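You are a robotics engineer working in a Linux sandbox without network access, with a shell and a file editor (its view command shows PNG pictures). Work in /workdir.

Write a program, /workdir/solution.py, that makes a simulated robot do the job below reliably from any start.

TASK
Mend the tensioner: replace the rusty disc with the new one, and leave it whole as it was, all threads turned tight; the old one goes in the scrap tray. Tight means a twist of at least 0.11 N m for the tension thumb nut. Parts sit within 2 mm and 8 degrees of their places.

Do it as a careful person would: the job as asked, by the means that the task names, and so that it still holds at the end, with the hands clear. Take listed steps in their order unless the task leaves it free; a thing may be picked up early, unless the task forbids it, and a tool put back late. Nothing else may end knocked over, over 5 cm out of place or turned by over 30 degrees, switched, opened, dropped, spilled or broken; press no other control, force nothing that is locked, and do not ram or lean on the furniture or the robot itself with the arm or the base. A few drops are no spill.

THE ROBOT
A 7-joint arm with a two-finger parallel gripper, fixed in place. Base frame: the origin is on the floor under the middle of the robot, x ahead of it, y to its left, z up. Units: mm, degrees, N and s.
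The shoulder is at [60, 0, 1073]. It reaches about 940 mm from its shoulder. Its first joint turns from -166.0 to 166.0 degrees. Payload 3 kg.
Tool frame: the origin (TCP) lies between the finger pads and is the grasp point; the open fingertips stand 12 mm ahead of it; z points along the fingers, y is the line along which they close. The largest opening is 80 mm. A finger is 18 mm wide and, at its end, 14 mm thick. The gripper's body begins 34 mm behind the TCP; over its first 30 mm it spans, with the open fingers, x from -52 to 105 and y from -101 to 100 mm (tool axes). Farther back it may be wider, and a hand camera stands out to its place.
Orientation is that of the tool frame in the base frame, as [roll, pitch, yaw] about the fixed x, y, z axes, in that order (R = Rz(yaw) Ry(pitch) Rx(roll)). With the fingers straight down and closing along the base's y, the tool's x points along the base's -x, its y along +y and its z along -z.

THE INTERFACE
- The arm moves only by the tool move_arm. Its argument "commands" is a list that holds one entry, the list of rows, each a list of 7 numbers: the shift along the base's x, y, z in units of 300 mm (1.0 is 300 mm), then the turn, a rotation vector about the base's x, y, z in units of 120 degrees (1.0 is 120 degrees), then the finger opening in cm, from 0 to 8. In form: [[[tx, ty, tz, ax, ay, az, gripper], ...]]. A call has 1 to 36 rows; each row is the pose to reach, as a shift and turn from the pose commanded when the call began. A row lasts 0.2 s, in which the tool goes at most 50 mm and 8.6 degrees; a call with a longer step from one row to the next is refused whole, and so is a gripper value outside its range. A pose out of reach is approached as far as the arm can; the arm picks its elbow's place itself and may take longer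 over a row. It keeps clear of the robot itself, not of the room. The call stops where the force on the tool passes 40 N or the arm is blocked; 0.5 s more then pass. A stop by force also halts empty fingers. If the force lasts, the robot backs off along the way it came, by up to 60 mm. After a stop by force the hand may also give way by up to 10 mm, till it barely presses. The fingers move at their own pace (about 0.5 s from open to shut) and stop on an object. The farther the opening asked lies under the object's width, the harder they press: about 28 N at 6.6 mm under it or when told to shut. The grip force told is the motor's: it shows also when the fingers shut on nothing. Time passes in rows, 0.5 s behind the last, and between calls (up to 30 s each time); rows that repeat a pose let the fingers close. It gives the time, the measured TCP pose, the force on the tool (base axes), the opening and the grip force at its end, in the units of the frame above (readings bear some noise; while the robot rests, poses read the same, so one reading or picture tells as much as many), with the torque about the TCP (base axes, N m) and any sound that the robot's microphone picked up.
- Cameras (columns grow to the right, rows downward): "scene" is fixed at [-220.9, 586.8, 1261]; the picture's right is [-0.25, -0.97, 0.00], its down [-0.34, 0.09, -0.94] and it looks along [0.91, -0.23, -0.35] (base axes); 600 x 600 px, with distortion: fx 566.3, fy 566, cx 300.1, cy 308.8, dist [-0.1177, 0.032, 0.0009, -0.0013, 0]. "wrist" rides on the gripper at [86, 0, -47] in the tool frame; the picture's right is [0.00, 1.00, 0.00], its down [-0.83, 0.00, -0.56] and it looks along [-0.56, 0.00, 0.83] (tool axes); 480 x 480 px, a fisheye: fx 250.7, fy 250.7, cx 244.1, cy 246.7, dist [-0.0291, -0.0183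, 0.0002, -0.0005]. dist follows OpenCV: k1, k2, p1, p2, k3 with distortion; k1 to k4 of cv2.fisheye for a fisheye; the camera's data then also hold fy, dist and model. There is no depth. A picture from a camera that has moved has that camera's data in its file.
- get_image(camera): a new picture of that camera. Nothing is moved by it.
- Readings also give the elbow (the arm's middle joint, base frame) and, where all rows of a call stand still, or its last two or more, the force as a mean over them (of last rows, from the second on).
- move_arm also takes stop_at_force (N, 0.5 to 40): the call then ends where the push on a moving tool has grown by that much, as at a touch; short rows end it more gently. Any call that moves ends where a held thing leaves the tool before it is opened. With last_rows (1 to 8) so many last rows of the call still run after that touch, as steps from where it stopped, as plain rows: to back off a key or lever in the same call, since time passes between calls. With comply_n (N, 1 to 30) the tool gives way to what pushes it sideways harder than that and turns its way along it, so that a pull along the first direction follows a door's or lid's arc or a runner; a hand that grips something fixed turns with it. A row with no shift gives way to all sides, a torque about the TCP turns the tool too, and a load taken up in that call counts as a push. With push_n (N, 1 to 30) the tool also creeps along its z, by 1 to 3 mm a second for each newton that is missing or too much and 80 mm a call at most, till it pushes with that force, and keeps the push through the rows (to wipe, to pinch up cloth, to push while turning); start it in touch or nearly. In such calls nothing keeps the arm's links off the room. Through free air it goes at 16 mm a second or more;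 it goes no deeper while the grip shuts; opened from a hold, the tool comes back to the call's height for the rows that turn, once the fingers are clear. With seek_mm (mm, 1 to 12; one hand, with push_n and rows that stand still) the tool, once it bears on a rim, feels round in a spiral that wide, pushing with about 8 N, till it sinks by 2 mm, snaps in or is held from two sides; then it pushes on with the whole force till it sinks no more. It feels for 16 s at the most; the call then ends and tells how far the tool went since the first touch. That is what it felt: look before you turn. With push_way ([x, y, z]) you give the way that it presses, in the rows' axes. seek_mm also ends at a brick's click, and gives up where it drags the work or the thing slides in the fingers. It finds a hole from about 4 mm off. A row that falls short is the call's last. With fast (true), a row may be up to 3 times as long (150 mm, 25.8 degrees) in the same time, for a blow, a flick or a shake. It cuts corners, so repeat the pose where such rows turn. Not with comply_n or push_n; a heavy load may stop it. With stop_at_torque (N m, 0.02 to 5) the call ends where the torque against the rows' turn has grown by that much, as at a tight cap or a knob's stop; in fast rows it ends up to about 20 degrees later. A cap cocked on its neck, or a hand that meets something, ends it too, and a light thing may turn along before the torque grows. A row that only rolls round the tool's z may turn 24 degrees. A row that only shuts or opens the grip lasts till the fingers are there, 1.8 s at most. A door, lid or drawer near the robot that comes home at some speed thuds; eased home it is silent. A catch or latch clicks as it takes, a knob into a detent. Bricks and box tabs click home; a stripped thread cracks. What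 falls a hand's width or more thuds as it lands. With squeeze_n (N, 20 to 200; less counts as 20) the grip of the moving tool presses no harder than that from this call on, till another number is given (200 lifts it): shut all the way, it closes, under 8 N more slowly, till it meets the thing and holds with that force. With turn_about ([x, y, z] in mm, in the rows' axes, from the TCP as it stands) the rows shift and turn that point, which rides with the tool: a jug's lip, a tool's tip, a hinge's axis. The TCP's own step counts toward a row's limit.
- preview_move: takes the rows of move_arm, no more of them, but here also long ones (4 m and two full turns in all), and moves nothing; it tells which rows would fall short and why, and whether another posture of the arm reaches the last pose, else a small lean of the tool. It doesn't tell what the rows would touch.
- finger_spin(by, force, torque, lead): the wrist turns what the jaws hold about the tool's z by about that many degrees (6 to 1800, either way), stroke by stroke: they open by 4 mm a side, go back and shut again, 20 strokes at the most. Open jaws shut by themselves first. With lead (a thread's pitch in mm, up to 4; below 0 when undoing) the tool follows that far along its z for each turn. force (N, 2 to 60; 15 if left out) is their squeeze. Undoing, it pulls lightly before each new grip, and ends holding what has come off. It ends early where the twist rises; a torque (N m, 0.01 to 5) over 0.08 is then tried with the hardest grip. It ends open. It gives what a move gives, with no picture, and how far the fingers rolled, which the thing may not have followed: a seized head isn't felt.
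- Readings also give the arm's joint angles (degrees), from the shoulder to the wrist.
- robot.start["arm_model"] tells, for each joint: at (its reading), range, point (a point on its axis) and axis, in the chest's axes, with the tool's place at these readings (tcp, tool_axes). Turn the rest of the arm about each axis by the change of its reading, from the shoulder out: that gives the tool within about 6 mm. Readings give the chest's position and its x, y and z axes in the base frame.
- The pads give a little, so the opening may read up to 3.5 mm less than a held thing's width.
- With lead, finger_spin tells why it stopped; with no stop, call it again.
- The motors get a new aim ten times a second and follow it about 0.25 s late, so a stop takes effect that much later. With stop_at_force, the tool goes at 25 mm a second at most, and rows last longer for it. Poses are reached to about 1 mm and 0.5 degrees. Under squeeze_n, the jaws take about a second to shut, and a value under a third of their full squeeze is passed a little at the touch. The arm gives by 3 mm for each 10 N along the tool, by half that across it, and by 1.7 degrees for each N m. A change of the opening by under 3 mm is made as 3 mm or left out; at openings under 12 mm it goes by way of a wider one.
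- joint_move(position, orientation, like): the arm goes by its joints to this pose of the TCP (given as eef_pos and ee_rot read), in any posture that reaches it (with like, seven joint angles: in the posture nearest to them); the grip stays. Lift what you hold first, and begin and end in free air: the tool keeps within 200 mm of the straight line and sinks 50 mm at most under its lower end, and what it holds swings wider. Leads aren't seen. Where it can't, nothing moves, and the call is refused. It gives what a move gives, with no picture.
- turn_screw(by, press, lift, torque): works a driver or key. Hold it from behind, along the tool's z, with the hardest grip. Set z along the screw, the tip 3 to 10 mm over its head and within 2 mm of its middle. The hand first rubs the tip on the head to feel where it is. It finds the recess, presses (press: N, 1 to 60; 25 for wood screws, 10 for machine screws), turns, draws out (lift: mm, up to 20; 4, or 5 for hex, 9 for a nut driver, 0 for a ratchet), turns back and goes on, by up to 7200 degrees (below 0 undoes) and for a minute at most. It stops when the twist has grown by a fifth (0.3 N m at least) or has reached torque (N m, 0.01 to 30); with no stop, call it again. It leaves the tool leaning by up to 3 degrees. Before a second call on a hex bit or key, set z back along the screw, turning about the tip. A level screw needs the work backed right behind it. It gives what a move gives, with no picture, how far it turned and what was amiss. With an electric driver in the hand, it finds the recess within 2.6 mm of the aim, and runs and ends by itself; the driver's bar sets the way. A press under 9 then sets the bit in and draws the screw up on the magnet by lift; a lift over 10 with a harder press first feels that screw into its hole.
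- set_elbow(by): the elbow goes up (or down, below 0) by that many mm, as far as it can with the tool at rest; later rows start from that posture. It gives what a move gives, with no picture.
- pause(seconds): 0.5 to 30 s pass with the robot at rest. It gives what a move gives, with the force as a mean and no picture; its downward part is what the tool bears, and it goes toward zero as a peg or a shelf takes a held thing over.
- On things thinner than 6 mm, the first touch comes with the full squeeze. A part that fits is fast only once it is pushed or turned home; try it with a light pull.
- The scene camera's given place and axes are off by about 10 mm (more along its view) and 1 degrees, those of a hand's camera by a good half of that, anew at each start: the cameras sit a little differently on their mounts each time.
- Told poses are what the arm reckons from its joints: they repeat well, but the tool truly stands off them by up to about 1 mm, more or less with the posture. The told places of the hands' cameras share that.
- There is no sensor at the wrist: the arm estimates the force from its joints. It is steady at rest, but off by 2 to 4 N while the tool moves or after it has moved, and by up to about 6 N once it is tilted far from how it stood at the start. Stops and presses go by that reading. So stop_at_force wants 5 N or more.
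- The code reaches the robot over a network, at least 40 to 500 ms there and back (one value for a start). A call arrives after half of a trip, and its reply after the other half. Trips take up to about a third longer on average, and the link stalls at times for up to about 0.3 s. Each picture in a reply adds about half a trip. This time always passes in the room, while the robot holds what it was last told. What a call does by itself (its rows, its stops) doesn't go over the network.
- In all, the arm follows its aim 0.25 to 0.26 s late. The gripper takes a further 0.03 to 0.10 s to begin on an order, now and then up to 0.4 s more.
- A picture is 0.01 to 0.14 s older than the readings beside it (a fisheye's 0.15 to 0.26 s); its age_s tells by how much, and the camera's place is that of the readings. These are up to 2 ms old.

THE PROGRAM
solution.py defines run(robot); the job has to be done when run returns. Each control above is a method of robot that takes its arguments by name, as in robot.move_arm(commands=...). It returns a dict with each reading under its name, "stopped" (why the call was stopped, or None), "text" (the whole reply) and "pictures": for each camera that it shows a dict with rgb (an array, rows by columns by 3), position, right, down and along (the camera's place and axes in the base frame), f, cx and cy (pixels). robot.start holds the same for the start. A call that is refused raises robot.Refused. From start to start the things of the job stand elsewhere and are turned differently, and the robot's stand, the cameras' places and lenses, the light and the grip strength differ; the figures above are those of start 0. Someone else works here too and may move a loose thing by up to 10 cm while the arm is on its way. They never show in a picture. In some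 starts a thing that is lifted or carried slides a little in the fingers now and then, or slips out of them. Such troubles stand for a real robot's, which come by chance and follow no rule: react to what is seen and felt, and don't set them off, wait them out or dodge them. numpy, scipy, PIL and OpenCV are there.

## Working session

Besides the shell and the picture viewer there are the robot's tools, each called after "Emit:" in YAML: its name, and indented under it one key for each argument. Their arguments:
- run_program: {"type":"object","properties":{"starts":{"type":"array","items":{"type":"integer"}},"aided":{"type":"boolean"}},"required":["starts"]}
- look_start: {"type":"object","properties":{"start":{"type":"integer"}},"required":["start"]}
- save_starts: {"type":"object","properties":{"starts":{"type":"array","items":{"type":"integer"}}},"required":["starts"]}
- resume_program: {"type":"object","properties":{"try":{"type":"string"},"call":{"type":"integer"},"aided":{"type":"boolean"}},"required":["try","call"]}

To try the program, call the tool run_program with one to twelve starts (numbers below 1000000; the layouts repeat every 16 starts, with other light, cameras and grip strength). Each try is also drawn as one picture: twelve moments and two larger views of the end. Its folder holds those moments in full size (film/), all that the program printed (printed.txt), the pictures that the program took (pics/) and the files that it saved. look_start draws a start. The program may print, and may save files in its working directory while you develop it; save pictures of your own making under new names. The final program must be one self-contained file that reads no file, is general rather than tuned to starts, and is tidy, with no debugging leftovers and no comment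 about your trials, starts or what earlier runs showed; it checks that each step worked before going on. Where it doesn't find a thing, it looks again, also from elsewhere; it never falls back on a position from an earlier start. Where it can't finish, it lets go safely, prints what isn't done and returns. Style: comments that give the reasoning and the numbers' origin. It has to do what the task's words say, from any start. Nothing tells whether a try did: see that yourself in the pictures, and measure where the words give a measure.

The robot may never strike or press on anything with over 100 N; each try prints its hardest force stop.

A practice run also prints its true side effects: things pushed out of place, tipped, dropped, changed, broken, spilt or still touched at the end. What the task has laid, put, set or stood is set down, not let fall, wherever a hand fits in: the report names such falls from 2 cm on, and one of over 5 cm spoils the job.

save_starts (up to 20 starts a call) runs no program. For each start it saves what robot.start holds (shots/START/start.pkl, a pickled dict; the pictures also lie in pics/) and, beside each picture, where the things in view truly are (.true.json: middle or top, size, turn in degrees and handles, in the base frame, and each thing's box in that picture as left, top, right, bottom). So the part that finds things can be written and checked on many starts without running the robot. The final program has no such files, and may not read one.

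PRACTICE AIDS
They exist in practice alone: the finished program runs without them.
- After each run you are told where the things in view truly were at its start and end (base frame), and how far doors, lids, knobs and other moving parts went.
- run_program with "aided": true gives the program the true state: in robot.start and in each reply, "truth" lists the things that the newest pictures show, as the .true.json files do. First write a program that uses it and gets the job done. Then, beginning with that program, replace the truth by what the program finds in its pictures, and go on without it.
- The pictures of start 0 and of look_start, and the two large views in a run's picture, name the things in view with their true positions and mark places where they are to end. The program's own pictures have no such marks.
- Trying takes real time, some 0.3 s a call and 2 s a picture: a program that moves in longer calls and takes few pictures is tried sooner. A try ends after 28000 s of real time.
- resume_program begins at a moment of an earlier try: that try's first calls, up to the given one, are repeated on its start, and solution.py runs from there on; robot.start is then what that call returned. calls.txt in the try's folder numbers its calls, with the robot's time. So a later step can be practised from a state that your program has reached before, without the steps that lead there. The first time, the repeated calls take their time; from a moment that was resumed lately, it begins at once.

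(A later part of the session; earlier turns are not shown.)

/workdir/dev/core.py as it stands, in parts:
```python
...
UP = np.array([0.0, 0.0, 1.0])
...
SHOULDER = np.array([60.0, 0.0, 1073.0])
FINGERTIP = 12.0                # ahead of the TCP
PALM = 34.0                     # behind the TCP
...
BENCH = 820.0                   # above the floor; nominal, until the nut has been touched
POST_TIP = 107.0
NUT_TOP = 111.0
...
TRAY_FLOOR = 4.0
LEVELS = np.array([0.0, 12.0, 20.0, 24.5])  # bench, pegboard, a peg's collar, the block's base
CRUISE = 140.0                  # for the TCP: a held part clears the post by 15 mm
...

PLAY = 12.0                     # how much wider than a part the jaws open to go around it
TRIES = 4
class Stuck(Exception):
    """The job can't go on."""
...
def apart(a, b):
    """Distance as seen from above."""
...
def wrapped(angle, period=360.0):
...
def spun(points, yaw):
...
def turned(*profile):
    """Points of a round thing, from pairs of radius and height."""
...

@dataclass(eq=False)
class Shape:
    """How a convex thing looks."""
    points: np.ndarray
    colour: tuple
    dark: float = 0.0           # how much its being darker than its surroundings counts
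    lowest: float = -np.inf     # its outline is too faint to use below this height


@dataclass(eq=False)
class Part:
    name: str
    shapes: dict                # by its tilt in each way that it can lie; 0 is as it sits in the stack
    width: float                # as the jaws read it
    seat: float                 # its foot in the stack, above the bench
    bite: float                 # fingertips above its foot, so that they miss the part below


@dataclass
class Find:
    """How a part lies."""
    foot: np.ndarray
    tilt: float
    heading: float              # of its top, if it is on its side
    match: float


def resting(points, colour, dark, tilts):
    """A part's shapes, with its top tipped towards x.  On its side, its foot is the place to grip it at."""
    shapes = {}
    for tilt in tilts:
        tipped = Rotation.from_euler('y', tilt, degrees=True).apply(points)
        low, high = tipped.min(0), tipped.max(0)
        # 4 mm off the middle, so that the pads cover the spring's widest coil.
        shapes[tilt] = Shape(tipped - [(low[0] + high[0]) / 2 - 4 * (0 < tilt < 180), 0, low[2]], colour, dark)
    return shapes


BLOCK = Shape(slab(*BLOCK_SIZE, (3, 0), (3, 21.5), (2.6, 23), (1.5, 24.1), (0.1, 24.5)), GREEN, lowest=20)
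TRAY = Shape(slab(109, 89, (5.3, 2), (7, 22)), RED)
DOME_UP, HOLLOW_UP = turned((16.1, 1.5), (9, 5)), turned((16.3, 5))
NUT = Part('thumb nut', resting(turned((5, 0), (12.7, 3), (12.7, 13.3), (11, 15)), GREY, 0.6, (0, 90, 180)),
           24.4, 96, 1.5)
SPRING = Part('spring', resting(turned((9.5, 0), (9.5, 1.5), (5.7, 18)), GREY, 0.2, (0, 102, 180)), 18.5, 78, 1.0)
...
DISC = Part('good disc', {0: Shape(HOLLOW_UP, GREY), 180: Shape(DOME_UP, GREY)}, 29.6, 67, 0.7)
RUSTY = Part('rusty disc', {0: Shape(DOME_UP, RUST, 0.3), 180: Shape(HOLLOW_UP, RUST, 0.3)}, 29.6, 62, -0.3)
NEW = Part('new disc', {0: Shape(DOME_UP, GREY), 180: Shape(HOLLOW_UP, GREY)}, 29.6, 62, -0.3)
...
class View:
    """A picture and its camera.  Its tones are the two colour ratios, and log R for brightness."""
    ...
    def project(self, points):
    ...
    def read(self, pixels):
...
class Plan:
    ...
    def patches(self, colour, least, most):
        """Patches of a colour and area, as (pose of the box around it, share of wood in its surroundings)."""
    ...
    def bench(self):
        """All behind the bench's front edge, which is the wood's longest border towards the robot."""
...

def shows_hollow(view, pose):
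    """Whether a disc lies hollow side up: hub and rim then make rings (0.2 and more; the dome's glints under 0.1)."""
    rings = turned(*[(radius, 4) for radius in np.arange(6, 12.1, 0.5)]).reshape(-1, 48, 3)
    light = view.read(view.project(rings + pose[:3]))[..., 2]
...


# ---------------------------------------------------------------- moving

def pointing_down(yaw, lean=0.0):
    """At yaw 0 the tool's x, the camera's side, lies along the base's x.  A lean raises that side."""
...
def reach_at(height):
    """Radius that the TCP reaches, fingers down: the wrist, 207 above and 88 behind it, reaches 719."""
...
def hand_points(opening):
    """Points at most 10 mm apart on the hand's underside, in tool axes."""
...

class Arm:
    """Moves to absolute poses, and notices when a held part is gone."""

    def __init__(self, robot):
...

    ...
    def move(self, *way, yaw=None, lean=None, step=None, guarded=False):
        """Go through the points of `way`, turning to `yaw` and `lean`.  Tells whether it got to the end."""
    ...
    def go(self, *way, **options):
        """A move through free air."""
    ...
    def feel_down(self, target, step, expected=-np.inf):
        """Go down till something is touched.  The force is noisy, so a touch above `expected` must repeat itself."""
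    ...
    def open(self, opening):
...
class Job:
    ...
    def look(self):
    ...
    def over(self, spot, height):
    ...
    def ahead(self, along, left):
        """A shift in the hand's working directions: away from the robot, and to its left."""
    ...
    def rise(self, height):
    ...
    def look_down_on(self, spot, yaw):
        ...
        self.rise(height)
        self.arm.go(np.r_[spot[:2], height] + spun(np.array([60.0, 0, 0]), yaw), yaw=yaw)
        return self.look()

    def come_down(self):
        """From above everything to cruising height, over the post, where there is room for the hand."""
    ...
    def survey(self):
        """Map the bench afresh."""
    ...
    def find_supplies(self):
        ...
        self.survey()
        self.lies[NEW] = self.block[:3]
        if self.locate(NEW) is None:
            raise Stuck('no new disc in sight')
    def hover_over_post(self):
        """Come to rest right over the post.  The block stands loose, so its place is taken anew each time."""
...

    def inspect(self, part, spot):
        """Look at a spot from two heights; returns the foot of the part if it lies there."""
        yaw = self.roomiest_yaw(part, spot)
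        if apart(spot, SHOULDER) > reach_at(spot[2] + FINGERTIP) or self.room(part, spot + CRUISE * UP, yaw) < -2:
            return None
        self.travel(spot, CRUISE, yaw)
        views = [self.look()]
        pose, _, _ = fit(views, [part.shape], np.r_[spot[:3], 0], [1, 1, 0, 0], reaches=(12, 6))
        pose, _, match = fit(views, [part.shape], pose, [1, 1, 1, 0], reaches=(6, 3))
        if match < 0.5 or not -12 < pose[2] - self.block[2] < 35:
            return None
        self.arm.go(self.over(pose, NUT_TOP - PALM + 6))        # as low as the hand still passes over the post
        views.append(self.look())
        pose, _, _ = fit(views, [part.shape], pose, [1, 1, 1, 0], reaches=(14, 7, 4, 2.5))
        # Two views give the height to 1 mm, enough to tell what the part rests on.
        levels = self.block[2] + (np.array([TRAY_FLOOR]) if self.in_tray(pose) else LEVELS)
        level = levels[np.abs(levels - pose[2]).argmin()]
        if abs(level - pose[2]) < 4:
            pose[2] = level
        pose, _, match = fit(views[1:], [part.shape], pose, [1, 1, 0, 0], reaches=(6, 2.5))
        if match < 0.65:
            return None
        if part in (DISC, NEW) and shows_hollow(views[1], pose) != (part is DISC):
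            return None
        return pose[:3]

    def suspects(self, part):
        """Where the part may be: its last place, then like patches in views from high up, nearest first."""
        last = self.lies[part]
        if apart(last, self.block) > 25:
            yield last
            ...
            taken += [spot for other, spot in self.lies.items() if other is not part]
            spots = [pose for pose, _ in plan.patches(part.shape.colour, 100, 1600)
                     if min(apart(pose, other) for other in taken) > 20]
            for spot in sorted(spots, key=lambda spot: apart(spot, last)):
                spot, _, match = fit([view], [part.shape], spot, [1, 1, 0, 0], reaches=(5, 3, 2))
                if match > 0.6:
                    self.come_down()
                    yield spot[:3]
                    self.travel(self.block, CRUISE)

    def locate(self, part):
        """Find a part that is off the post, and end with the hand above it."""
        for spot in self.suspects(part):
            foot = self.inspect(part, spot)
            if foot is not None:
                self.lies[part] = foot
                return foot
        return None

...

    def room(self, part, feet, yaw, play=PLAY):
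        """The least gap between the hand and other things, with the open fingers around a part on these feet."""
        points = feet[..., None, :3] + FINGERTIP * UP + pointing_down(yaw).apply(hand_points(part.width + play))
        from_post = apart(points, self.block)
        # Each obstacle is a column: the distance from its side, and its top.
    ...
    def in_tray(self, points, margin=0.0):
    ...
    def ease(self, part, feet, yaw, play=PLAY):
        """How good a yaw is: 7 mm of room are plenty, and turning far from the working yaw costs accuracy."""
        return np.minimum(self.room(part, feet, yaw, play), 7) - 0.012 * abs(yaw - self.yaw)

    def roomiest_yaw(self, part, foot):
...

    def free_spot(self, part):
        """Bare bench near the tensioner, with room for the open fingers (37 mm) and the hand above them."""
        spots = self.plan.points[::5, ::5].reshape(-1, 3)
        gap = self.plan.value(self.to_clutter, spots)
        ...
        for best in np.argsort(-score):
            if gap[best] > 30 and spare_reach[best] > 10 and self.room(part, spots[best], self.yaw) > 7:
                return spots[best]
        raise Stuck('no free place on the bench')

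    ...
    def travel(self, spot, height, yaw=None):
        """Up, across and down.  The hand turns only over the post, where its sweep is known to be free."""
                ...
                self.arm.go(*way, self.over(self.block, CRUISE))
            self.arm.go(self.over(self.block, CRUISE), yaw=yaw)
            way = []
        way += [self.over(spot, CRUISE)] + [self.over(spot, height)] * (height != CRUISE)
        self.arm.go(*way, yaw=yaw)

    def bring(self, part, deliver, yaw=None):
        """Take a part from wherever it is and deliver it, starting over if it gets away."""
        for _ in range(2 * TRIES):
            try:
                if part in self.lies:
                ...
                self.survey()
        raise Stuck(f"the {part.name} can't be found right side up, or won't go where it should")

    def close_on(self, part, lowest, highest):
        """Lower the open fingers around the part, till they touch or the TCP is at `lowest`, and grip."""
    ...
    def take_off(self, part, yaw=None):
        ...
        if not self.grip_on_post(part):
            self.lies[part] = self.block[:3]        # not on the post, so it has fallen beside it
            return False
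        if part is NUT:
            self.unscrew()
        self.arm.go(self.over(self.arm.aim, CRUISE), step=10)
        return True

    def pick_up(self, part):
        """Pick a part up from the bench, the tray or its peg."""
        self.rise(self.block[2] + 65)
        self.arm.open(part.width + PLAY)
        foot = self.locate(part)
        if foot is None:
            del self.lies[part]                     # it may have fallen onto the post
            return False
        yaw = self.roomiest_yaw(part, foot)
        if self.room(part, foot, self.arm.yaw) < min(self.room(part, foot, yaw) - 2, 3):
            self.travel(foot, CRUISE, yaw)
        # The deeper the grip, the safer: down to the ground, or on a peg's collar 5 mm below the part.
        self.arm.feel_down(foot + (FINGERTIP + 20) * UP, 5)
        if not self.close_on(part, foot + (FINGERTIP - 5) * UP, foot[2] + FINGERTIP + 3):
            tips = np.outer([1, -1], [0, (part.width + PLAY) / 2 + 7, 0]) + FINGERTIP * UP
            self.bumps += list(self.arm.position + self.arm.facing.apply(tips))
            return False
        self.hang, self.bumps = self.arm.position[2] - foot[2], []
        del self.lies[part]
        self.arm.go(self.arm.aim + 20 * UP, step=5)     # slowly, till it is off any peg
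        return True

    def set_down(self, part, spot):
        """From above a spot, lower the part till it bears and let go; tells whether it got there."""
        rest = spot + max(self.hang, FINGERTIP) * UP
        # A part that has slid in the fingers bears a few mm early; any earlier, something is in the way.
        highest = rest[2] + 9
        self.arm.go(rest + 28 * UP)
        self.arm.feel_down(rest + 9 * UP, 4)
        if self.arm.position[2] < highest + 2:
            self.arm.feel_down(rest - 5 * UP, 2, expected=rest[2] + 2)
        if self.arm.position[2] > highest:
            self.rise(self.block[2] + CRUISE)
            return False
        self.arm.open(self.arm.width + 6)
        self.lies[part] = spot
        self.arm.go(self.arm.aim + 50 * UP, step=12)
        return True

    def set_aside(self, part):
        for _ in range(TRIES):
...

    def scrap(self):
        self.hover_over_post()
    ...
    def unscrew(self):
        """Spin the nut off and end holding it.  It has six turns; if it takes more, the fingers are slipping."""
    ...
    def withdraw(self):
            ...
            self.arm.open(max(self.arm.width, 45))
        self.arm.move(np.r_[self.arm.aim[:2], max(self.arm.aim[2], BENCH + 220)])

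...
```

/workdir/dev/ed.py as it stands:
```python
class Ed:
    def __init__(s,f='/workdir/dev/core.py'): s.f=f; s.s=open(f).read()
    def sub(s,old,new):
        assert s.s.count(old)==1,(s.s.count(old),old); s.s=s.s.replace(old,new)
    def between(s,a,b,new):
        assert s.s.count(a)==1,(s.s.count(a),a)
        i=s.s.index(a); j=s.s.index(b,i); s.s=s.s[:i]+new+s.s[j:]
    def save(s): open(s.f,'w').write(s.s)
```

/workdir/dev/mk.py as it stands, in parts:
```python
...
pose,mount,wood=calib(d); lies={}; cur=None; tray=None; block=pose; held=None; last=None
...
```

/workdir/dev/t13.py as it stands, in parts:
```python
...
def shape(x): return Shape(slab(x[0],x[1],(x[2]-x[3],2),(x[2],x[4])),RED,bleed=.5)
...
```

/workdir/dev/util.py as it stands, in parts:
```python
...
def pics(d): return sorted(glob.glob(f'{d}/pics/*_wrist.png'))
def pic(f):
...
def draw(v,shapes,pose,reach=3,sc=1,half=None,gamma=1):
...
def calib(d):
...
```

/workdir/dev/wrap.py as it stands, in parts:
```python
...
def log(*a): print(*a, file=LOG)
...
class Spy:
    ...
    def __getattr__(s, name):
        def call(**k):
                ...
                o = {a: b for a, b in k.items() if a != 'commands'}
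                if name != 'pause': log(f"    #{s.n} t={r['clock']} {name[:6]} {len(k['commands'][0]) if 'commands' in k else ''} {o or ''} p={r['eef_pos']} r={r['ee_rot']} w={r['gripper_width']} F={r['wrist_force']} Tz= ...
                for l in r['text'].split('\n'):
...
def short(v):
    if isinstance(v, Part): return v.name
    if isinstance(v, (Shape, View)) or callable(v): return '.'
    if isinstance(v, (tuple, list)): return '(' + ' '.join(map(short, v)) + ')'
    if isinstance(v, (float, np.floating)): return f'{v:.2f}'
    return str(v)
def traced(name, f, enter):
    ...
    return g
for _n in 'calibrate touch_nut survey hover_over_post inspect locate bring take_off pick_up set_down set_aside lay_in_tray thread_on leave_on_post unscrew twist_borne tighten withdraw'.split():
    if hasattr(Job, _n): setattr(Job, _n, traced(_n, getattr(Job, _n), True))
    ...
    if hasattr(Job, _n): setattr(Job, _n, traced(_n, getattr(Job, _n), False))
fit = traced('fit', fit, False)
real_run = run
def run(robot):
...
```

```bash
cd /workdir; export OMP_NUM_THREADS=1; cat > /tmp/e.py <<'EOF'
import sys; sys.path.insert(0,'/workdir/dev')
from ed import Ed
e=Ed()
e.between('''@dataclass
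class Find:''','''def resting(''','')
e.sub('''PLAY = 12.0  ''','''# A part that has tipped over is gripped with the hand leaning one way, and let go with it leaning the other.
# The camera, and the box on the hand's back, then come within a few mm of the bench.
LEAN_IN, LEAN_OUT = -21.0, 54.0

PLAY = 12.0  ''')
e.between('''def shows_hollow(view, pose):''','''# ---------------------------------------------------------------- moving''','''@dataclass(eq=False)
class Guess:
    """One way that a part may lie.  On its side, the pose's yaw is where its top points."""
    part: Part
    tilt: int
    pose: np.ndarray
    match: float = 0.0

    def refine(self, views, reaches, any_height=False):
        loose = [1, 1, any_height, 0 < self.tilt < 180]
        self.pose, _, self.match = fit(views, [self.part.shapes[self.tilt]], self.pose, loose, reaches=reaches)
        return self.match

    def shading_agrees(self, view):
        """Outlines don't tell the two faces of a steel disc or of the nut apart, but the light on them does."""
        def light(height, radii):
            rings = turned(*[(radius, height) for radius in radii]).reshape(-1, 48, 3)
            return view.read(view.project(rings + self.pose[:3]))[..., 2]

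        if self.part in (DISC, NEW):    # the hollow's hub and rim make rings (0.2 and more; the dome under 0.1)
            rings = light(4, np.arange(6, 12.1, 0.5))
            hollow = np.median(np.abs(rings[6:] - 2 * rings[3:-3] + rings[:-6]).mean(0)) > 0.14
            return hollow == (self.part.shapes[self.tilt].points is HOLLOW_UP)
        if self.part is NUT and self.tilt != 90:    # its underside is a cone (0.2; the flat top is even to 0.06)
            return (light(14, (7, 8, 9)).mean(0).std() > 0.12) == (self.tilt == 180)
        return True


def guesses_at(part, spot):
    return [Guess(part, tilt, np.r_[spot[:3], yaw])
            for tilt in part.shapes for yaw in (range(0, 360, 60) if 0 < tilt < 180 else [0])]


''')
e.between('''    def inspect(self, part, spot):''','''    def suspects(''','''    def inspect(self, part, spot):
        """Look at a spot from above and from near by; returns how the part lies there, if it does."""
        yaw = self.roomiest_yaw(part, spot)
        if apart(spot, SHOULDER) > reach_at(spot[2] + FINGERTIP) or self.room(part, spot + CRUISE * UP, yaw) < -2:
            return None
        beyond = spot - spun(np.array([70.0, 0, 0]), yaw)      # the hand there has its camera over the spot
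        self.travel(beyond if self.room(part, beyond + CRUISE * UP, yaw) > 3 else spot, CRUISE, yaw)
        views, guesses = [self.look()], guesses_at(part, spot)
        for guess in guesses:
            guess.refine(views, (12, 6))
            guess.refine(views, (6, 3), any_height=True)
        guesses = [guess for guess in guesses if guess.match > 0.5 and -15 < guess.pose[2] - self.block[2] < 38]
        if not guesses:
            return None
        # As low as the hand still passes over the post.
        self.travel(max(guesses, key=lambda guess: guess.match).pose, NUT_TOP - PALM + 6, yaw)
        views.append(self.look())
        scores = {}
        for guess in guesses:
            from_both = guess.refine(views, (14, 7, 4, 2.5), any_height=True)
            # Two views give the height to 1 mm, enough to tell what the part rests on.
            levels = self.block[2] + (np.array([TRAY_FLOOR]) if self.in_tray(guess.pose) else LEVELS)
            level = levels[np.abs(levels - guess.pose[2]).argmin()]
            if abs(level - guess.pose[2]) < 4:
                guess.pose[2] = level
            if guess.refine(views[1:], (6, 2.5)) > 0.65 and guess.shading_agrees(views[1]):
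                scores[guess] = from_both + guess.match + 0.1 * (guess.tilt == 0)
        return max(scores, key=scores.get, default=None)

''')
e.sub('''plan.patches(part.shape.colour, 100, 1600)''','''plan.patches(part.shapes[0].colour, 100, 1600)''')
e.sub('''                spot, _, match = fit([view], [part.shape], spot, [1, 1, 0, 0], reaches=(5, 3, 2))
                if match > 0.6:
                    self.come_down()
                    yield spot[:3]
''','''                best = max(guesses_at(part, spot), key=lambda guess: guess.refine([view], (5, 3, 2)))
                if best.match > 0.6:
                    self.come_down()
                    yield best.pose[:3]
''')
e.sub('''            foot = self.inspect(part, spot)
            if foot is not None:
                self.lies[part] = foot
                return foot
''','''            found = self.inspect(part, spot)
            if found:
                self.lies[part] = found.pose[:3]
                return found
''')
e.sub('''        if self.locate(NEW) is None:''','''        if not self.locate(NEW):''')
e.sub('''        self.arm.go(np.r_[spot[:2], height] + spun(np.array([60.0, 0, 0]), yaw), yaw=yaw)
''','''        self.arm.go(np.r_[spot[:2], height] + spun(np.array([60.0, 0, 0]), yaw), yaw=yaw, lean=0)
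''')
e.sub('''    def room(self, part, feet, yaw, play=PLAY):
        """The least gap between the hand and other things, with the open fingers around a part on these feet."""
        points = feet[..., None, :3] + FINGERTIP * UP + pointing_down(yaw).apply(hand_points(part.width + play))
''','''    def room(self, part, feet, yaw, lean=0.0, play=PLAY):
        """The least gap between the hand and other things, with the open fingers around a part on these feet."""
        points = feet[..., None, :3] + depth(lean) * UP + pointing_down(yaw, lean).apply(hand_points(part.width + play))
''')
e.sub('''class Arm:
''','''def depth(lean):
    """How far below the TCP the leaning hand reaches."""
    return -pointing_down(0, lean).apply(hand_points(0))[:, 2].min()


class Arm:
''')
e.sub('''np.minimum(self.room(part, feet, yaw, play), 7)''','''np.minimum(self.room(part, feet, yaw, play=play), 7)''')
e.sub('''    def free_spot(self, part):
        """Bare bench near the tensioner, with room for the open fingers (37 mm) and the hand above them."""
''','''    def free_spot(self, part, stances):
        """Bare bench near the tensioner, with room for the open fingers (37 mm) and the hand at each yaw and lean."""
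''')
e.sub('''            if gap[best] > 30 and spare_reach[best] > 10 and self.room(part, spots[best], self.yaw) > 7:
                return spots[best]
''','''            if gap[best] > 30 and spare_reach[best] > 10:
                if all(self.room(part, spots[best], *stance) > 7 for stance in stances):
                    return spots[best]
''')
e.sub('''            self.arm.go(self.over(self.block, CRUISE), yaw=yaw)
            way = []
        way += [self.over(spot, CRUISE)] + [self.over(spot, height)] * (height != CRUISE)
        self.arm.go(*way, yaw=yaw)
''','''            self.arm.go(self.over(self.block, CRUISE), yaw=yaw, lean=0)
            way = []
        way += [self.over(spot, CRUISE)] + [self.over(spot, height)] * (height != CRUISE)
        self.arm.go(*way, yaw=yaw, lean=0)
''')
e.sub('''        for _ in range(2 * TRIES):
            try:''','''        for _ in range(3 * TRIES):
            try:''')
e.sub('''can't be found right side up, or won't go where it should''','''can't be found, or won't go where it should''')
e.sub('''            self.lies[part] = self.block[:3]        # not on the post, so it has fallen beside it
            return False
        if part is NUT:
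            self.unscrew()
        self.arm.go(self.over(self.arm.aim, CRUISE), step=10)
        return True
''','''            self.lies[part] = self.block[:3]        # not on the post, so it has fallen beside it
            return
        if part is NUT:
            self.unscrew()
        self.arm.go(self.over(self.arm.aim, CRUISE), step=10)
''')
e.between('''    def pick_up(self, part):''','''    def set_down(''','''    def pick_up(self, part):
        """Pick a part up from the bench, the tray or its peg; or first stand it up, if it has tipped over."""
        self.rise(self.block[2] + 65)
        self.arm.open(part.width + PLAY)
        found = self.locate(part)
        if not found:
            del self.lies[part]                     # it may have fallen onto the post
        elif found.tilt and part is not RUSTY:
            self.stand_up(part, found)
        else:
            self.grasp(part, self.yaws())

    def grasp(self, part, yaws, lean=0.0):
        """Grip a part that has just been located, at one of these yaws, and lift it a little."""
        foot = self.lies[part]
        # The hand's place is best known at the yaw that it has looked from, so it stays if there is room.
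        yaw = max(yaws, key=lambda yaw: self.ease(part, foot, yaw) + 2 * (abs(wrapped(yaw - self.arm.yaw)) < 5))
        if abs(wrapped(yaw - self.arm.yaw)) > 5:
            self.travel(foot, CRUISE, yaw)
        if lean:
            self.arm.go(foot + 80 * UP, lean=lean)
        # The deeper the grip, the safer: down to the ground, or on a peg's collar 5 mm below the part.
        ground = foot + depth(lean) * UP
        self.arm.feel_down(ground + 20 * UP, 5)
        if not self.close_on(part, ground - 5 * UP, ground[2] + 3):
            tips = np.outer([1, -1], [0, (part.width + PLAY) / 2 + 7, 0]) + FINGERTIP * UP
            self.bumps += list(self.arm.position + self.arm.facing.apply(tips))
            return False
        self.hang, self.bumps = self.arm.position[2] - foot[2], []
        del self.lies[part]
        self.arm.go(self.arm.aim + 20 * UP, step=5)     # slowly, till it is off any peg
        return True

    def stand_up(self, part, found):
        """Bring a part that has tipped over one step nearer to standing as it should."""
        def facing(yaws, period):
            """The yaws with the jaws across the part; with a period of 360, its top is on the camera's side, too."""
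            return [yaw for yaw in yaws if found.tilt == 180 or abs(wrapped(yaw - found.pose[3], period)) <= 7.5]

        lean = 0 if part is DISC else LEAN_IN       # a rim that lies on the bench is missed by leaning fingers
        yaws = [yaw for yaw in facing(self.yaws(), 360)
                if part is DISC or abs(yaw - self.yaw) <= 60 and self.room(part, found.pose, yaw, lean) > 3]
        if yaws:
            if self.grasp(part, yaws, lean):
                if part in (DISC, NEW):
                    self.pivot()
                # Thus the arm leans towards the robot, out over the bench's edge.
                self.set_aside(part, self.yaw + 150, LEAN_OUT)
        elif self.grasp(part, facing(self.yaws(), 180)):
            # Lay it where there is room to lean, with its top towards the robot.
            self.set_aside(part, self.yaw + 165 * (not facing([self.arm.yaw], 360)), then=LEAN_IN)

    def pivot(self):
        """A disc in the very ends of the fingers turns on edge when its rim is lowered onto the post's tip."""
        self.hover_over_post()
        touch = self.over(self.block, POST_TIP + FINGERTIP)
        self.arm.go(touch + 8 * UP + self.ahead(12, 0))
        way = [touch - down * UP + self.ahead(off, 0) for off, down in ((12, 6), (8, 15), (6, 21), (6, 26), (8, 26))]
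        self.arm.move(*way, step=1.5, guarded=True)
        self.rise(self.block[2] + CRUISE)

''')
e.between('''    def set_aside(self, part):''','''    def scrap(''','''    def set_aside(self, part, yaw=None, lean=0.0, then=0.0):
        """Set a part down on the bench, with room to take it again at the working yaw and the lean `then`."""
        yaw = self.yaw if yaw is None else yaw
        for _ in range(TRIES):
            spot = self.free_spot(part, {(yaw, 0), (yaw, lean), (self.yaw, then)})
            self.travel(spot, 90, yaw)
            view = self.look()
            ground = view.read(view.project(turned((8, 0), (16, 0), (24, 0)) + spot))[:, :2]
            if np.mean(np.linalg.norm(ground, axis=1) < 0.2) > 0.9:
                if lean:
                    self.arm.go(lean=lean)
                    self.hang = depth(lean) + 7.5       # so the hand's back stops just short of the bench
                if self.set_down(part, spot):
                    return not (lean or then) and self.locate(part) is not None
            self.survey()
        raise Stuck(f'no place to set the {part.name} down')

''')
e.sub('''                foot = self.locate(part)
                return foot is not None and self.in_tray(foot, part.width / 2 - 3)
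''','''                found = self.locate(part)
                return found and self.in_tray(found.pose, part.width / 2 - 3)
''')
e.sub('''max(self.arm.aim[2], BENCH + 220)])''','''max(self.arm.aim[2], BENCH + 220)], lean=0)''')
e.save()
e=Ed('/workdir/dev/wrap.py')
e.sub('''    if isinstance(v, Part): return v.name
''','''    if isinstance(v, Part): return v.name
    if isinstance(v, Guess): return f'{v.pose[:3]} tilt {v.tilt} head {v.pose[3] % 360:.0f} match {v.match:.2f}'
    if isinstance(v, set): return '.'
''')
e.sub('''pick_up set_down''','''pick_up grasp stand_up pivot set_down''')
e.sub('''fit = traced('fit', fit, False)
''','''_fit = fit
def fit(views, shapes, *a, **k):
    v = _fit(views, shapes, *a, **k)
    if shapes[0] in (BLOCK, TRAY): log('  < fit', short(v))
    return v
_refine = Guess.refine
def refine(s, views, reaches, any_height=False):
    m = _refine(s, views, reaches, any_height)
    if len(views) == 2: s.both = m; s.z = s.pose[2]
    if reaches == (6, 2.5) and m > 0.6: log('    G', short(s), f'both {s.both:.2f} z {s.z:.1f}')
    return m
Guess.refine = refine
''')
e.sub('''w={r['gripper_width']}''','''ez={r['elbow'][2]:.0f} w={r['gripper_width']}''')
e.save()
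EOF
python3 /tmp/e.py; sed -i 's/if .< pick_up True. in l/if "< pick_up True" in l or "< grasp True" in l/' dev/mk.py; grep -n "grasp" dev/mk.py
cat > dev/x_tip.py <<'EOF'

def tell(job, tag):
    job.robot.pause(seconds=0.5); job.robot.get_image(camera='wrist'); log('TAG', tag, job.arm.reply['joint angles'], job.arm.reply['elbow'])
_sd = Job.set_down
def sd(self, part, spot):
    if self.arm.lean: tell(self, 'leaned')
    return _sd(self, part, spot)
Job.set_down = sd
def trial(job):
    a = job.arm; job.survey()
    for part in SPRING, NUT:
        try:
            # tip it over on purpose, twice where it goes on
            a.open(part.width + PLAY); job.locate(part)
            job.grasp(part, [job.yaw], LEAN_IN); job.set_aside(part, job.yaw + 150, LEAN_OUT)
            for k in range(5):
                job.pick_up(part)
                if a.held: job.set_aside(part); break
        except Exception: log(traceback.format_exc()[-400:]); a.open(45); job.rise(job.block[2] + CRUISE)
    job.travel(job.block, CRUISE)
EOF
python3 dev/mk.py runs/019_start40 142 dev/x_tip.py && python3 -c "import solution"
```

```text
13:    if "< pick_up True" in l or "< grasp True" in l: lies.pop(cur,None)
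[505.9, 648.1, 820.7, 135.2] [566.7, 526.7, 820.7, 133.4] {'NEW': [391.8, 706.7, 840.7], 'NUT': [442.9, 585.0, 820.7], 'SPRING': [385.3, 612.6, 820.7], 'WASHER': [449.5, 521.5, 820.7], 'DISC': [329.9, 655.7, 820.7]}
```

Emit:
resume_program:
  try: "019_start40"
  call: 142
  aided: true

```text
start 40: the program crashed; ended at 510 s after 76 calls; force stops 0; side effects: none; picture: runs/025_start40/film.png
truly, at the start (base frame, mm): disc middle [391.0, 705.0, 842.0], turned -45.0 degrees; disc middle [506.0, 647.0, 889.0], turned -45.0 degrees; release washer middle [506.0, 647.0, 895.0], turned -45.0 degrees; beehive spring middle [506.0, 647.0, 907.0], turned -45.0 degrees; tension thumb nut middle [506.0, 647.0, 923.0], turned -45.0 degrees; rusty disc middle [506.0, 647.0, 884.0], turned -45.0 degrees; scrap tray top [566.0, 525.0, 824.0], turned -47.0 degrees; scrap tray middle [566.0, 525.0, 832.0], turned -47.0 degrees; tensioner leaflet middle [821.0, 295.0, 953.0], turned -47.0 degrees
truly, at the end (base frame, mm): disc middle [391.0, 705.0, 842.0], turned -45.0 degrees; disc middle [329.0, 654.0, 822.0], turned -45.0 degrees; release washer middle [449.0, 520.0, 823.0], turned -44.0 degrees; beehive spring middle [475.0, 460.0, 829.0], turned 105.0 degrees; tension thumb nut middle [457.0, 585.0, 827.0], turned 102.0 degrees; rusty disc middle [506.0, 647.0, 884.0], turned -45.0 degrees; scrap tray top [566.0, 525.0, 824.0], turned -47.0 degrees; tensioner block middle [505.0, 647.0, 874.0], turned -45.0 degrees; scrap tray middle [566.0, 525.0, 832.0], turned -47.0 degrees; pegboard middle [371.0, 767.0, 833.0], turned -45.0 degrees; belt pack middle [742.0, 700.0, 875.0], turned -39.0 degrees; belt pack middle [742.0, 700.0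, 853.0], turned -42.0 degrees; belt pack middle [742.0, 700.0, 831.0], turned -45.0 degrees; polythene tube middle [318.0, 955.0, 820.0], its own corners [[194.0, 937.0, 820.0], [301.0, 831.0, 820.0], [442.0, 972.0, 820.0], [336.0, 1078.0, 820.0]], 100% lying open; belt pack middle [870.0, 573.0, 831.0], turned -49.0 degrees
Traceback (most recent call last):
  File "solution.py", line 1192, in run
    try: real_run(Spy(robot))
         ~~~~~~~~^^^^^^^^^^^^
  File "solution.py", line 1206, in real_run
    def real_run(robot): trial(restored(robot))
                         ~~~~~^^^^^^^^^^^^^^^^^
  File "solution.py", line 1226, in trial
    job.travel(job.block, CRUISE)
    ~~~~~~~~~~^^^^^^^^^^^^^^^^^^^
  File "solution.py", line 819, in travel
    self.arm.go(self.over(self.block, CRUISE), yaw=yaw, lean=0)
    ~~~~~~~~~~~^^^^^^^^^^^^^^^^^^^^^^^^^^^^^^^^^^^^^^^^^^^^^^^^
  File "solution.py", line 506, in go
    raise Blocked("the arm can't get through")
<run_path>.Blocked: the arm can't get through
```

```bash
cd /workdir; grep -v "< fit" runs/025_start40/log.txt | cut -c1-200 | sed -n 10,140p
```

```text
> survey
    #1 t=389.1 move_a 9  p=[329.6, 655.8, 1155.1] r=[-179.6, 0.1, -134.4] ez=1300 w=35.3 F=[0.2, 0.6, 0.9] Tz=0.0  
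    #2 t=390.9 move_a 6  p=[464.7, 605.6, 1155.1] r=[-179.8, 0.1, -134.8] ez=1273 w=35.3 F=[0.5, 0.6, -0.2] Tz=-0.12  
    #4 picture 1
  < refit [506.1 649.1 820.7 135.1]
  < refit [566.8 527.2 820.7 133.6]
    #5 t=394.9 move_a 10  p=[506.2, 649.1, 959.6] r=[-179.8, 0.0, -134.8] ez=1182 w=35.3 F=[0.4, 0.1, 0.7] Tz=0.22  
  < survey .
    #6 t=396.1 move_a 3 {'squeeze_n': 60} p=[506.2, 649.1, 959.9] r=[-179.8, 0.0, -134.8] ez=1182 w=30.4 F=[0.4, -0.1, 0.8] Tz=0.2  
> locate spring
> inspect spring [385.3 612.6 820.7]
    #7 t=397.5 move_a 4  p=[433.9, 662.0, 961.2] r=[-179.8, 0.1, -134.8] ez=1231 w=30.4 F=[1.4, 1.2, -0.9] Tz=0.12  
    #9 picture 2
    #10 t=401.0 move_a 7  p=[384.8, 613.2, 903.7] r=[-179.8, 0.0, -134.8] ez=1279 w=30.4 F=[0.8, 1.3, -1.1] Tz=0.15  
    #12 picture 3
    G [385.4 612.9 820.7] tilt 0 head 0 match 0.86 both 0.54 z 821.3
  < inspect [385.4 612.9 820.7] tilt 0 head 0 match 0.86
  < locate [385.4 612.9 820.7] tilt 0 head 0 match 0.86
> grasp spring (225.20) -21.00
    #13 t=403.8 move_a 3  p=[385.7, 612.8, 901.2] r=[179.9, 21.0, -134.7] ez=1305 w=30.4 F=[-0.1, 2.1, -0.3] Tz=-0.03  
    #14 t=406.4 move_a 10 {'stop_at_force': 7.0} p=[385.4, 613.6, 855.1] r=[179.9, 20.9, -134.6] ez=1282 w=30.4 F=[0.8, 2.5, 1.5] Tz=0.11  
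    #15 t=408.9 move_a 9 {'stop_at_force': 7.0} p=[385.1, 612.0, 835.1] r=[179.9, 20.9, -134.6] ez=1273 w=30.4 F=[0.2, 1.0, 1.8] Tz=0.17  stopped in row 9: the force on the tool changed by as much as 
    #16 t=409.9 move_a 2  p=[384.8, 613.1, 835.3] r=[-179.7, 21.2, -134.4] ez=1272 w=30.4 F=[-0.1, 1.0, 1.3] Tz=0.21  
    #17 t=411.7 move_a 3 {'squeeze_n': 60} p=[385.1, 612.8, 835.3] r=[-179.7, 21.2, -134.4] ez=1272 w=18.0 F=[0.7, 1.5, 0.8] Tz=0.14  
      T inhand spring [-1.1 -0.8 -6.3  0. ]
  < close_on True
    #18 t=413.3 move_a 5  p=[386.0, 612.8, 855.6] r=[-179.7, 21.2, -134.4] ez=1283 w=18.0 F=[-0.2, 1.8, -0.9] Tz=-0.23  
  < grasp True
> set_aside spring 375.20 54.00
  < free_spot [492.2 465.2 820.7]
    #19 t=416.8 move_a 15  p=[506.0, 649.4, 960.7] r=[-180.0, 21.2, -134.4] ez=1262 w=18.0 F=[-0.9, 1.0, 0.5] Tz=0.1  
    #20 t=421.8 move_a 22  p=[506.1, 649.7, 960.6] r=[-179.9, 0.0, 15.0] ez=1172 w=18.0 F=[0.9, 0.9, -0.3] Tz=0.07  
      T inhand spring [ 2.9  0.3 -5.6 21. ]
    #21 t=425.3 move_a 15  p=[492.2, 465.3, 910.5] r=[179.9, 0.0, 15.5] ez=1307 w=18.0 F=[0.5, 1.5, 0.1] Tz=0.19  
      T leaflet [821. 295. 953.] yaw -47.0 tilt 0
    #23 picture 4
    #24 t=428.6 move_a 8  p=[492.0, 465.2, 910.6] r=[179.8, -53.7, 15.6] ez=1337 w=18.0 F=[-1.0, 3.0, 1.2] Tz=-0.2  
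      T inhand spring [ 7.   0.8 -0.6 75. ]
    #26 picture 5
TAG leaned [37.8, 21.7, 11.9, 121.5, -112.1, 31.9, -46.9] [201.1, 130.9, 1337.1]
> set_down spring [492.2 465.2 820.7]
    #27 t=430.9 move_a 3  p=[492.6, 465.1, 877.8] r=[179.8, -53.7, 15.5] ez=1322 w=18.0 F=[0.0, 3.7, 1.5] Tz=0.14  
    #28 t=432.4 move_a 5 {'stop_at_force': 7.0} p=[492.3, 465.5, 858.9] r=[179.7, -53.7, 15.6] ez=1312 w=18.0 F=[0.0, 4.0, 0.7] Tz=0.04  
    #29 t=434.6 move_a 8 {'stop_at_force': 7.0} p=[492.5, 465.0, 844.6] r=[-179.9, -54.1, 15.7] ez=1305 w=18.0 F=[-0.9, 4.3, 1.1] Tz=0.1  
    #30 t=436.2 move_a 3 {'squeeze_n': 60} p=[492.6, 465.0, 844.7] r=[-179.9, -54.1, 15.7] ez=1305 w=24.2 F=[-0.7, 4.5, 1.3] Tz=0.09  
      T spring [475. 460. 829.] yaw 105.0 tilt 180
    #31 t=437.9 move_a 6  p=[492.2, 465.2, 894.8] r=[-179.9, -54.1, 15.7] ez=1330 w=24.2 F=[-0.6, 3.8, -0.1] Tz=-0.23  
  < set_down True
  < set_aside False
> pick_up spring
    #32 t=438.6 move_a 1  p=[492.2, 465.3, 894.8] r=[-179.9, -54.1, 15.7] ez=1330 w=24.2 F=[-0.7, 3.9, -0.1] Tz=-0.25  
    #33 t=440.0 move_a 3 {'squeeze_n': 60} p=[492.2, 465.3, 894.8] r=[-179.9, -54.1, 15.7] ez=1330 w=30.1 F=[-0.8, 3.8, -0.1] Tz=-0.23  
> locate spring
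> inspect spring [492.2 465.2 820.7]
    #34 t=442.7 move_a 10  p=[506.2, 649.4, 960.4] r=[179.9, -53.9, 15.7] ez=1265 w=30.1 F=[-0.6, 3.4, 1.8] Tz=0.04  
    #35 t=445.0 move_a 23  p=[505.3, 648.8, 959.8] r=[-180.0, -34.6, -38.0] ez=1097 w=30.1 F=[1.5, 1.7, 2.1] Tz=0.2  
      TEXT out of reach, approached as far as the arm can: row 9 (row 9: the arm is stretched; short by 1.0 mm and 6.0 degrees)
)
    ~~~~~~~~~~~^^^^^^^^^^^^^^^^^^^^^^^^^^^^^^^^^^^^^^^^^^^^^^^^^^^^^^^^^^^^^^^^^^^^^^^^^^^^^^^^^
  File "solution.py", line 819, in travel
    self.arm.go(self.over(self.block, CRUISE), yaw=yaw, lean=0)
    ~~~~~~~~~~~^^^^^^^^^^^^^^^^^^^^^^^^^^^^^^^^^^^^^^^^^^^^^^^^
  File "solution.py", line 506, in go
    raise Blocked("the arm can't get through")
<run_path>.Blocked: the arm can't get through

    #36 t=446.4 move_a 3 {'squeeze_n': 60} p=[505.2, 648.8, 960.8] r=[-180.0, -34.6, -38.0] ez=1098 w=45.0 F=[1.3, 1.7, 1.7] Tz=0.13  
    #37 t=448.7 move_a 5  p=[505.8, 648.9, 961.3] r=[-179.9, -0.1, -37.8] ez=1177 w=45.0 F=[0.1, 0.0, 0.8] Tz=-0.14  
    #38 t=450.8 move_a 3 {'squeeze_n': 60} p=[505.9, 648.9, 961.4] r=[-179.9, -0.1, -37.8] ez=1177 w=36.0 F=[0.0, 0.6, 0.9] Tz=-0.01  
> locate thumb nut
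> inspect thumb nut [442.9 585.  820.7]
    #39 t=454.2 move_a 14  p=[506.2, 649.1, 961.8] r=[179.9, 0.1, -134.7] ez=1182 w=36.0 F=[0.6, 0.7, -0.3] Tz=0.04  
    #40 t=455.2 move_a 2  p=[492.7, 634.6, 961.0] r=[180.0, 0.0, -134.6] ez=1219 w=36.0 F=[0.9, 1.3, 0.2] Tz=0.1  
    #42 picture 6
    #43 t=458.8 move_a 7  p=[442.6, 585.3, 904.1] r=[180.0, 0.0, -134.6] ez=1273 w=36.0 F=[0.2, 0.8, 0.2] Tz=0.11  
    #45 picture 7
    #46 t=462.6 move_a 9  p=[442.4, 585.3, 1155.8] r=[-180.0, 0.0, -134.5] ez=1311 w=36.0 F=[0.6, 0.9, -0.3] Tz=-0.09  
    #47 t=463.7 move_a 3  p=[400.8, 542.7, 1155.0] r=[-180.0, 0.1, -135.0] ez=1357 w=36.0 F=[-0.3, 1.3, 0.9] Tz=0.17  
    #49 picture 8
    #50 t=468.7 move_a 13  p=[506.3, 649.3, 960.3] r=[-179.9, -0.2, -135.0] ez=1179 w=36.0 F=[-0.2, 1.4, 0.5] Tz=0.14  
> inspect thumb nut [440.8 583.3 828.7]
    #51 t=469.8 move_a 2  p=[490.5, 633.5, 960.9] r=[-179.9, -0.1, -135.1] ez=1221 w=36.0 F=[-0.4, 1.6, 0.1] Tz=0.03  
    #53 picture 9
    #54 t=473.2 move_a 6  p=[443.2, 585.4, 903.6] r=[-179.9, -0.2, -135.1] ez=1272 w=36.0 F=[-0.1, 0.6, -0.3] Tz=0.04  
    #56 picture 10
    G [442.6 585.  820.7] tilt 0 head 0 match 1.00 both 1.00 z 820.1
    G [443.2 585.5 820.7] tilt 180 head 0 match 1.00 both 1.00 z 821.4
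  < inspect [442.6 585.  820.7] tilt 0 head 0 match 1.00
  < locate [442.6 585.  820.7] tilt 0 head 0 match 1.00
> grasp thumb nut (225.20) -21.00
    #57 t=475.9 move_a 4  p=[442.5, 584.3, 900.5] r=[179.9, 21.0, -134.8] ez=1301 w=36.0 F=[-0.5, 1.6, 1.9] Tz=0.12  
    #58 t=478.5 move_a 10 {'stop_at_force': 7.0} p=[442.6, 585.0, 855.2] r=[179.9, 20.9, -134.8] ez=1278 w=36.0 F=[-0.1, 0.8, 0.9] Tz=0.07  
    #59 t=481.1 move_a 9 {'stop_at_force': 7.0} p=[442.5, 584.6, 835.2] r=[179.9, 20.9, -134.8] ez=1268 w=36.0 F=[0.0, 1.2, 0.5] Tz=0.13  stopped in row 9: the force on the tool changed by as much as 
    #60 t=482.0 move_a 2  p=[442.5, 584.7, 835.2] r=[179.9, 20.9, -134.8] ez=1268 w=36.0 F=[-0.1, 1.6, 0.0] Tz=0.13  
    #61 t=483.4 move_a 3 {'squeeze_n': 60} p=[442.2, 584.9, 835.4] r=[-179.7, 21.2, -134.7] ez=1268 w=24.2 F=[0.0, 1.0, -0.5] Tz=-0.07  
      T inhand nut [-0.2 -0.9 -7.4  0. ]
  < close_on True
    #62 t=484.9 move_a 5  p=[442.5, 585.4, 855.5] r=[-179.7, 21.2, -134.7] ez=1279 w=24.2 F=[0.5, 1.0, -0.3] Tz=-0.1  
  < grasp True
> set_aside thumb nut 375.20 54.00
  < free_spot [393.1 564.1 820.7]
    #63 t=488.2 move_a 13  p=[505.5, 650.0, 961.3] r=[-179.9, 21.1, -134.7] ez=1260 w=24.2 F=[-0.4, 2.4, -0.1] Tz=-0.11  
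      T inhand nut [-0.5 -1.  -9.3  1. ]
    #64 t=493.3 move_a 22  p=[505.9, 648.6, 960.7] r=[-179.9, 0.0, 14.8] ez=1171 w=23.9 F=[0.9, -0.5, 0.2] Tz=0.05  
      T inhand nut [  4.1   0.4 -10.7  21. ]
    #65 t=496.4 move_a 13  p=[393.3, 564.3, 910.5] r=[-179.8, -0.2, 15.2] ez=1285 w=23.9 F=[0.3, 0.1, -0.5] Tz=0.16  
    #67 picture 11
    #68 t=499.7 move_a 8  p=[393.0, 564.1, 910.3] r=[179.7, -53.9, 15.5] ez=1321 w=23.9 F=[-0.4, 3.5, 1.1] Tz=0.11  
      T inhand nut [11.   2.9 -2.3 76. ]
    #70 picture 12
TAG leaned [45.1, 26.6, 21.6, 116.4, -99.0, 45.4, -51.9] [187.1, 170.0, 1321.0]
> set_down thumb nut [393.1 564.1 820.7]
    #71 t=502.0 move_a 3  p=[393.4, 564.0, 878.1] r=[179.7, -53.8, 15.9] ez=1306 w=23.9 F=[-0.8, 3.6, 0.6] Tz=0.07  
    #72 t=503.0 move_a 5 {'stop_at_force': 7.0} p=[393.7, 564.0, 868.5] r=[-179.7, -54.0, 15.8] ez=1302 w=17.4 F=[0.1, 4.4, 0.5] Tz=0.06  stopped in row 3: the held thing left the tool; the commanded 
      T nut [457. 585. 828.] yaw 102.0 tilt 179
e "solution.py", line 511, in feel_down
    while not self.move(target, step=step, guarded=True) and expected < self.position[2] < last - 1:
              ~~~~~~~~~^^^^^^^^^^^^^^^^^^^^^^^^^^^^^^^^^
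  File "solution.py", line 499, in move
    if not self.note(reply, tracked=True):
           ~~~~~~~~~^^^^^^^^^^^^^^^^^^^^^
  File "solution.py", line 462, in note
    raise Slipped
<run_path>.Slipped

    #73 t=504.3 move_a 3 {'squeeze_n': 60} p=[393.6, 564.2, 868.4] r=[-179.8, -54.0, 15.9] ez=1302 w=45.3 F=[0.0, 4.1, 0.6] Tz=0.02  
    #74 t=505.7 move_a 4  p=[393.5, 563.9, 960.9] r=[-179.8, -54.0, 15.9] ez=1342 w=45.3 F=[-0.6, 3.6, 0.7] Tz=-0.13  
    #75 t=507.6 move_a 6  p=[506.4, 648.6, 960.1] r=[-179.8, -54.0, 15.9] ez=1265 w=45.3 F=[-0.6, 3.2, 1.6] Tz=-0.08  
    #76 t=509.9 move_a 23  p=[506.2, 648.6, 960.9] r=[-180.0, -34.7, -37.8] ez=1097 w=45.3 F=[0.4, 2.3, 0.1] Tz=0.06  
      TEXT out of reach, approached as far as the arm can: row 9 (row 9: the arm is stretched; short by 0.0 mm and 6.0 degrees)
Traceback (most recent call last):
```

```bash
cd /workdir; export OMP_NUM_THREADS=1; cat > dev/t27.py <<'EOF'
from util import *
d='runs/025_start40'; P=pics(d); pose,mount,wood=calib('runs/019_start40'); print(len(P),P[:2])
off=1 if '000_' in P[0] else 0
ims=[]
for k,part,spot in ((2,SPRING,[385.3,612.6,820.7]),(6,NUT,[442.9,585,820.7]),(9,NUT,[440.8,583.3,828.7])):
    v=View(pic(P[k-1+off]),wood,mount)
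    for g in guesses_at(part,np.array(spot)):
        a=g.refine([v],(12,6)); p=g.pose.copy(); b=g.refine([v],(6,3),True); print(k,g.tilt,p,round(a,2),g.pose,round(b,2))
        if g.tilt==0: ims.append(draw(v,[part.shapes[0]],np.r_[spot[:2],820.7,0],3,5,150)); ims.append(draw(v,[part.shapes[0]],g.pose,3,5,150))
cv2.imwrite('view/a.png',np.hstack(ims))
EOF
python3 dev/t27.py
```

```text
13 ['runs/025_start40/pics/166_wrist.png', 'runs/025_start40/pics/170_wrist.png']
2 0 [385.5  614.79 820.7    0.  ] 1.0 [387.11 609.62 849.87   0.  ] 0.97
2 102 [382.52 612.68 820.7    4.69] 0.69 [381.14 616.23 794.65  12.29] 0.79
2 102 [385.31 610.68 820.7   69.5 ] 0.74 [384.43 615.   792.82  75.8 ] 0.75
2 102 [386.44 610.79 820.7   97.18] 0.75 [385.12 615.96 787.83  92.78] 0.79
2 102 [388.98 613.6  820.7  185.11] 0.76 [387.99 619.13 793.03 190.37] 0.75
2 102 [388.01 616.69 820.7  241.41] 0.72 [389.03 614.19 837.26 240.38] 0.69
2 102 [384.4  617.1  820.7  300.77] 0.71 [384.85 617.99 818.74 296.08] 0.75
2 180 [386.39 611.89 820.7    0.  ] 1.0 [387.11 609.67 833.12   0.  ] 0.97
6 0 [441.75 584.15 820.7    0.  ] 1.0 [441.87 583.85 821.14   0.  ] 1.0
6 90 [439.37 582.61 820.7  -21.38] 0.64 [440.51 581.21 824.11 -31.51] 0.65
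6 90 [441.73 577.21 820.7   68.95] 0.57 [443.68 573.38 825.27  79.18] 0.61
6 90 [446.83 578.07 820.7  139.59] 0.69 [447.34 574.55 824.77 125.53] 0.74
6 90 [447.89 579.95 820.7  166.42] 0.56 [448.55 577.3  823.61 156.39] 0.68
6 90 [444.18 585.3  820.7  257.5 ] 0.61 [445.   581.07 827.57 273.69] 0.62
6 90 [441.24 585.07 820.7  296.69] 0.88 [441.56 584.84 821.41 293.79] 0.9
6 180 [441.32 584.99 820.7    0.  ] 1.0 [441.89 583.82 822.46   0.  ] 1.0
9 0 [440.86 583.42 828.7    0.  ] 1.0 [444.97 587.5  813.2    0.  ] 1.0
9 90 [434.66 581.85 828.7    5.16] 0.64 [433.51 580.54 832.46   8.97] 0.67
9 90 [437.75 578.13 828.7   63.82] 0.69 [438.73 579.05 826.07  65.89] 0.74
9 90 [441.45 577.46 828.7  110.08] 0.54 [437.79 573.42 840.37 100.64] 0.69
9 90 [444.3  582.9  828.7  188.28] 0.64 [444.18 583.05 829.28 191.74] 0.65
9 90 [442.21 586.57 828.7  240.34] 0.65 [442.93 587.45 825.96 241.57] 0.68
9 90 [438.17 586.4  828.7  289.59] 0.54 [436.26 584.54 838.1  280.68] 0.58
9 180 [441.19 583.71 828.7    0.  ] 1.0 [445.   587.54 814.34   0.  ] 1.0
```

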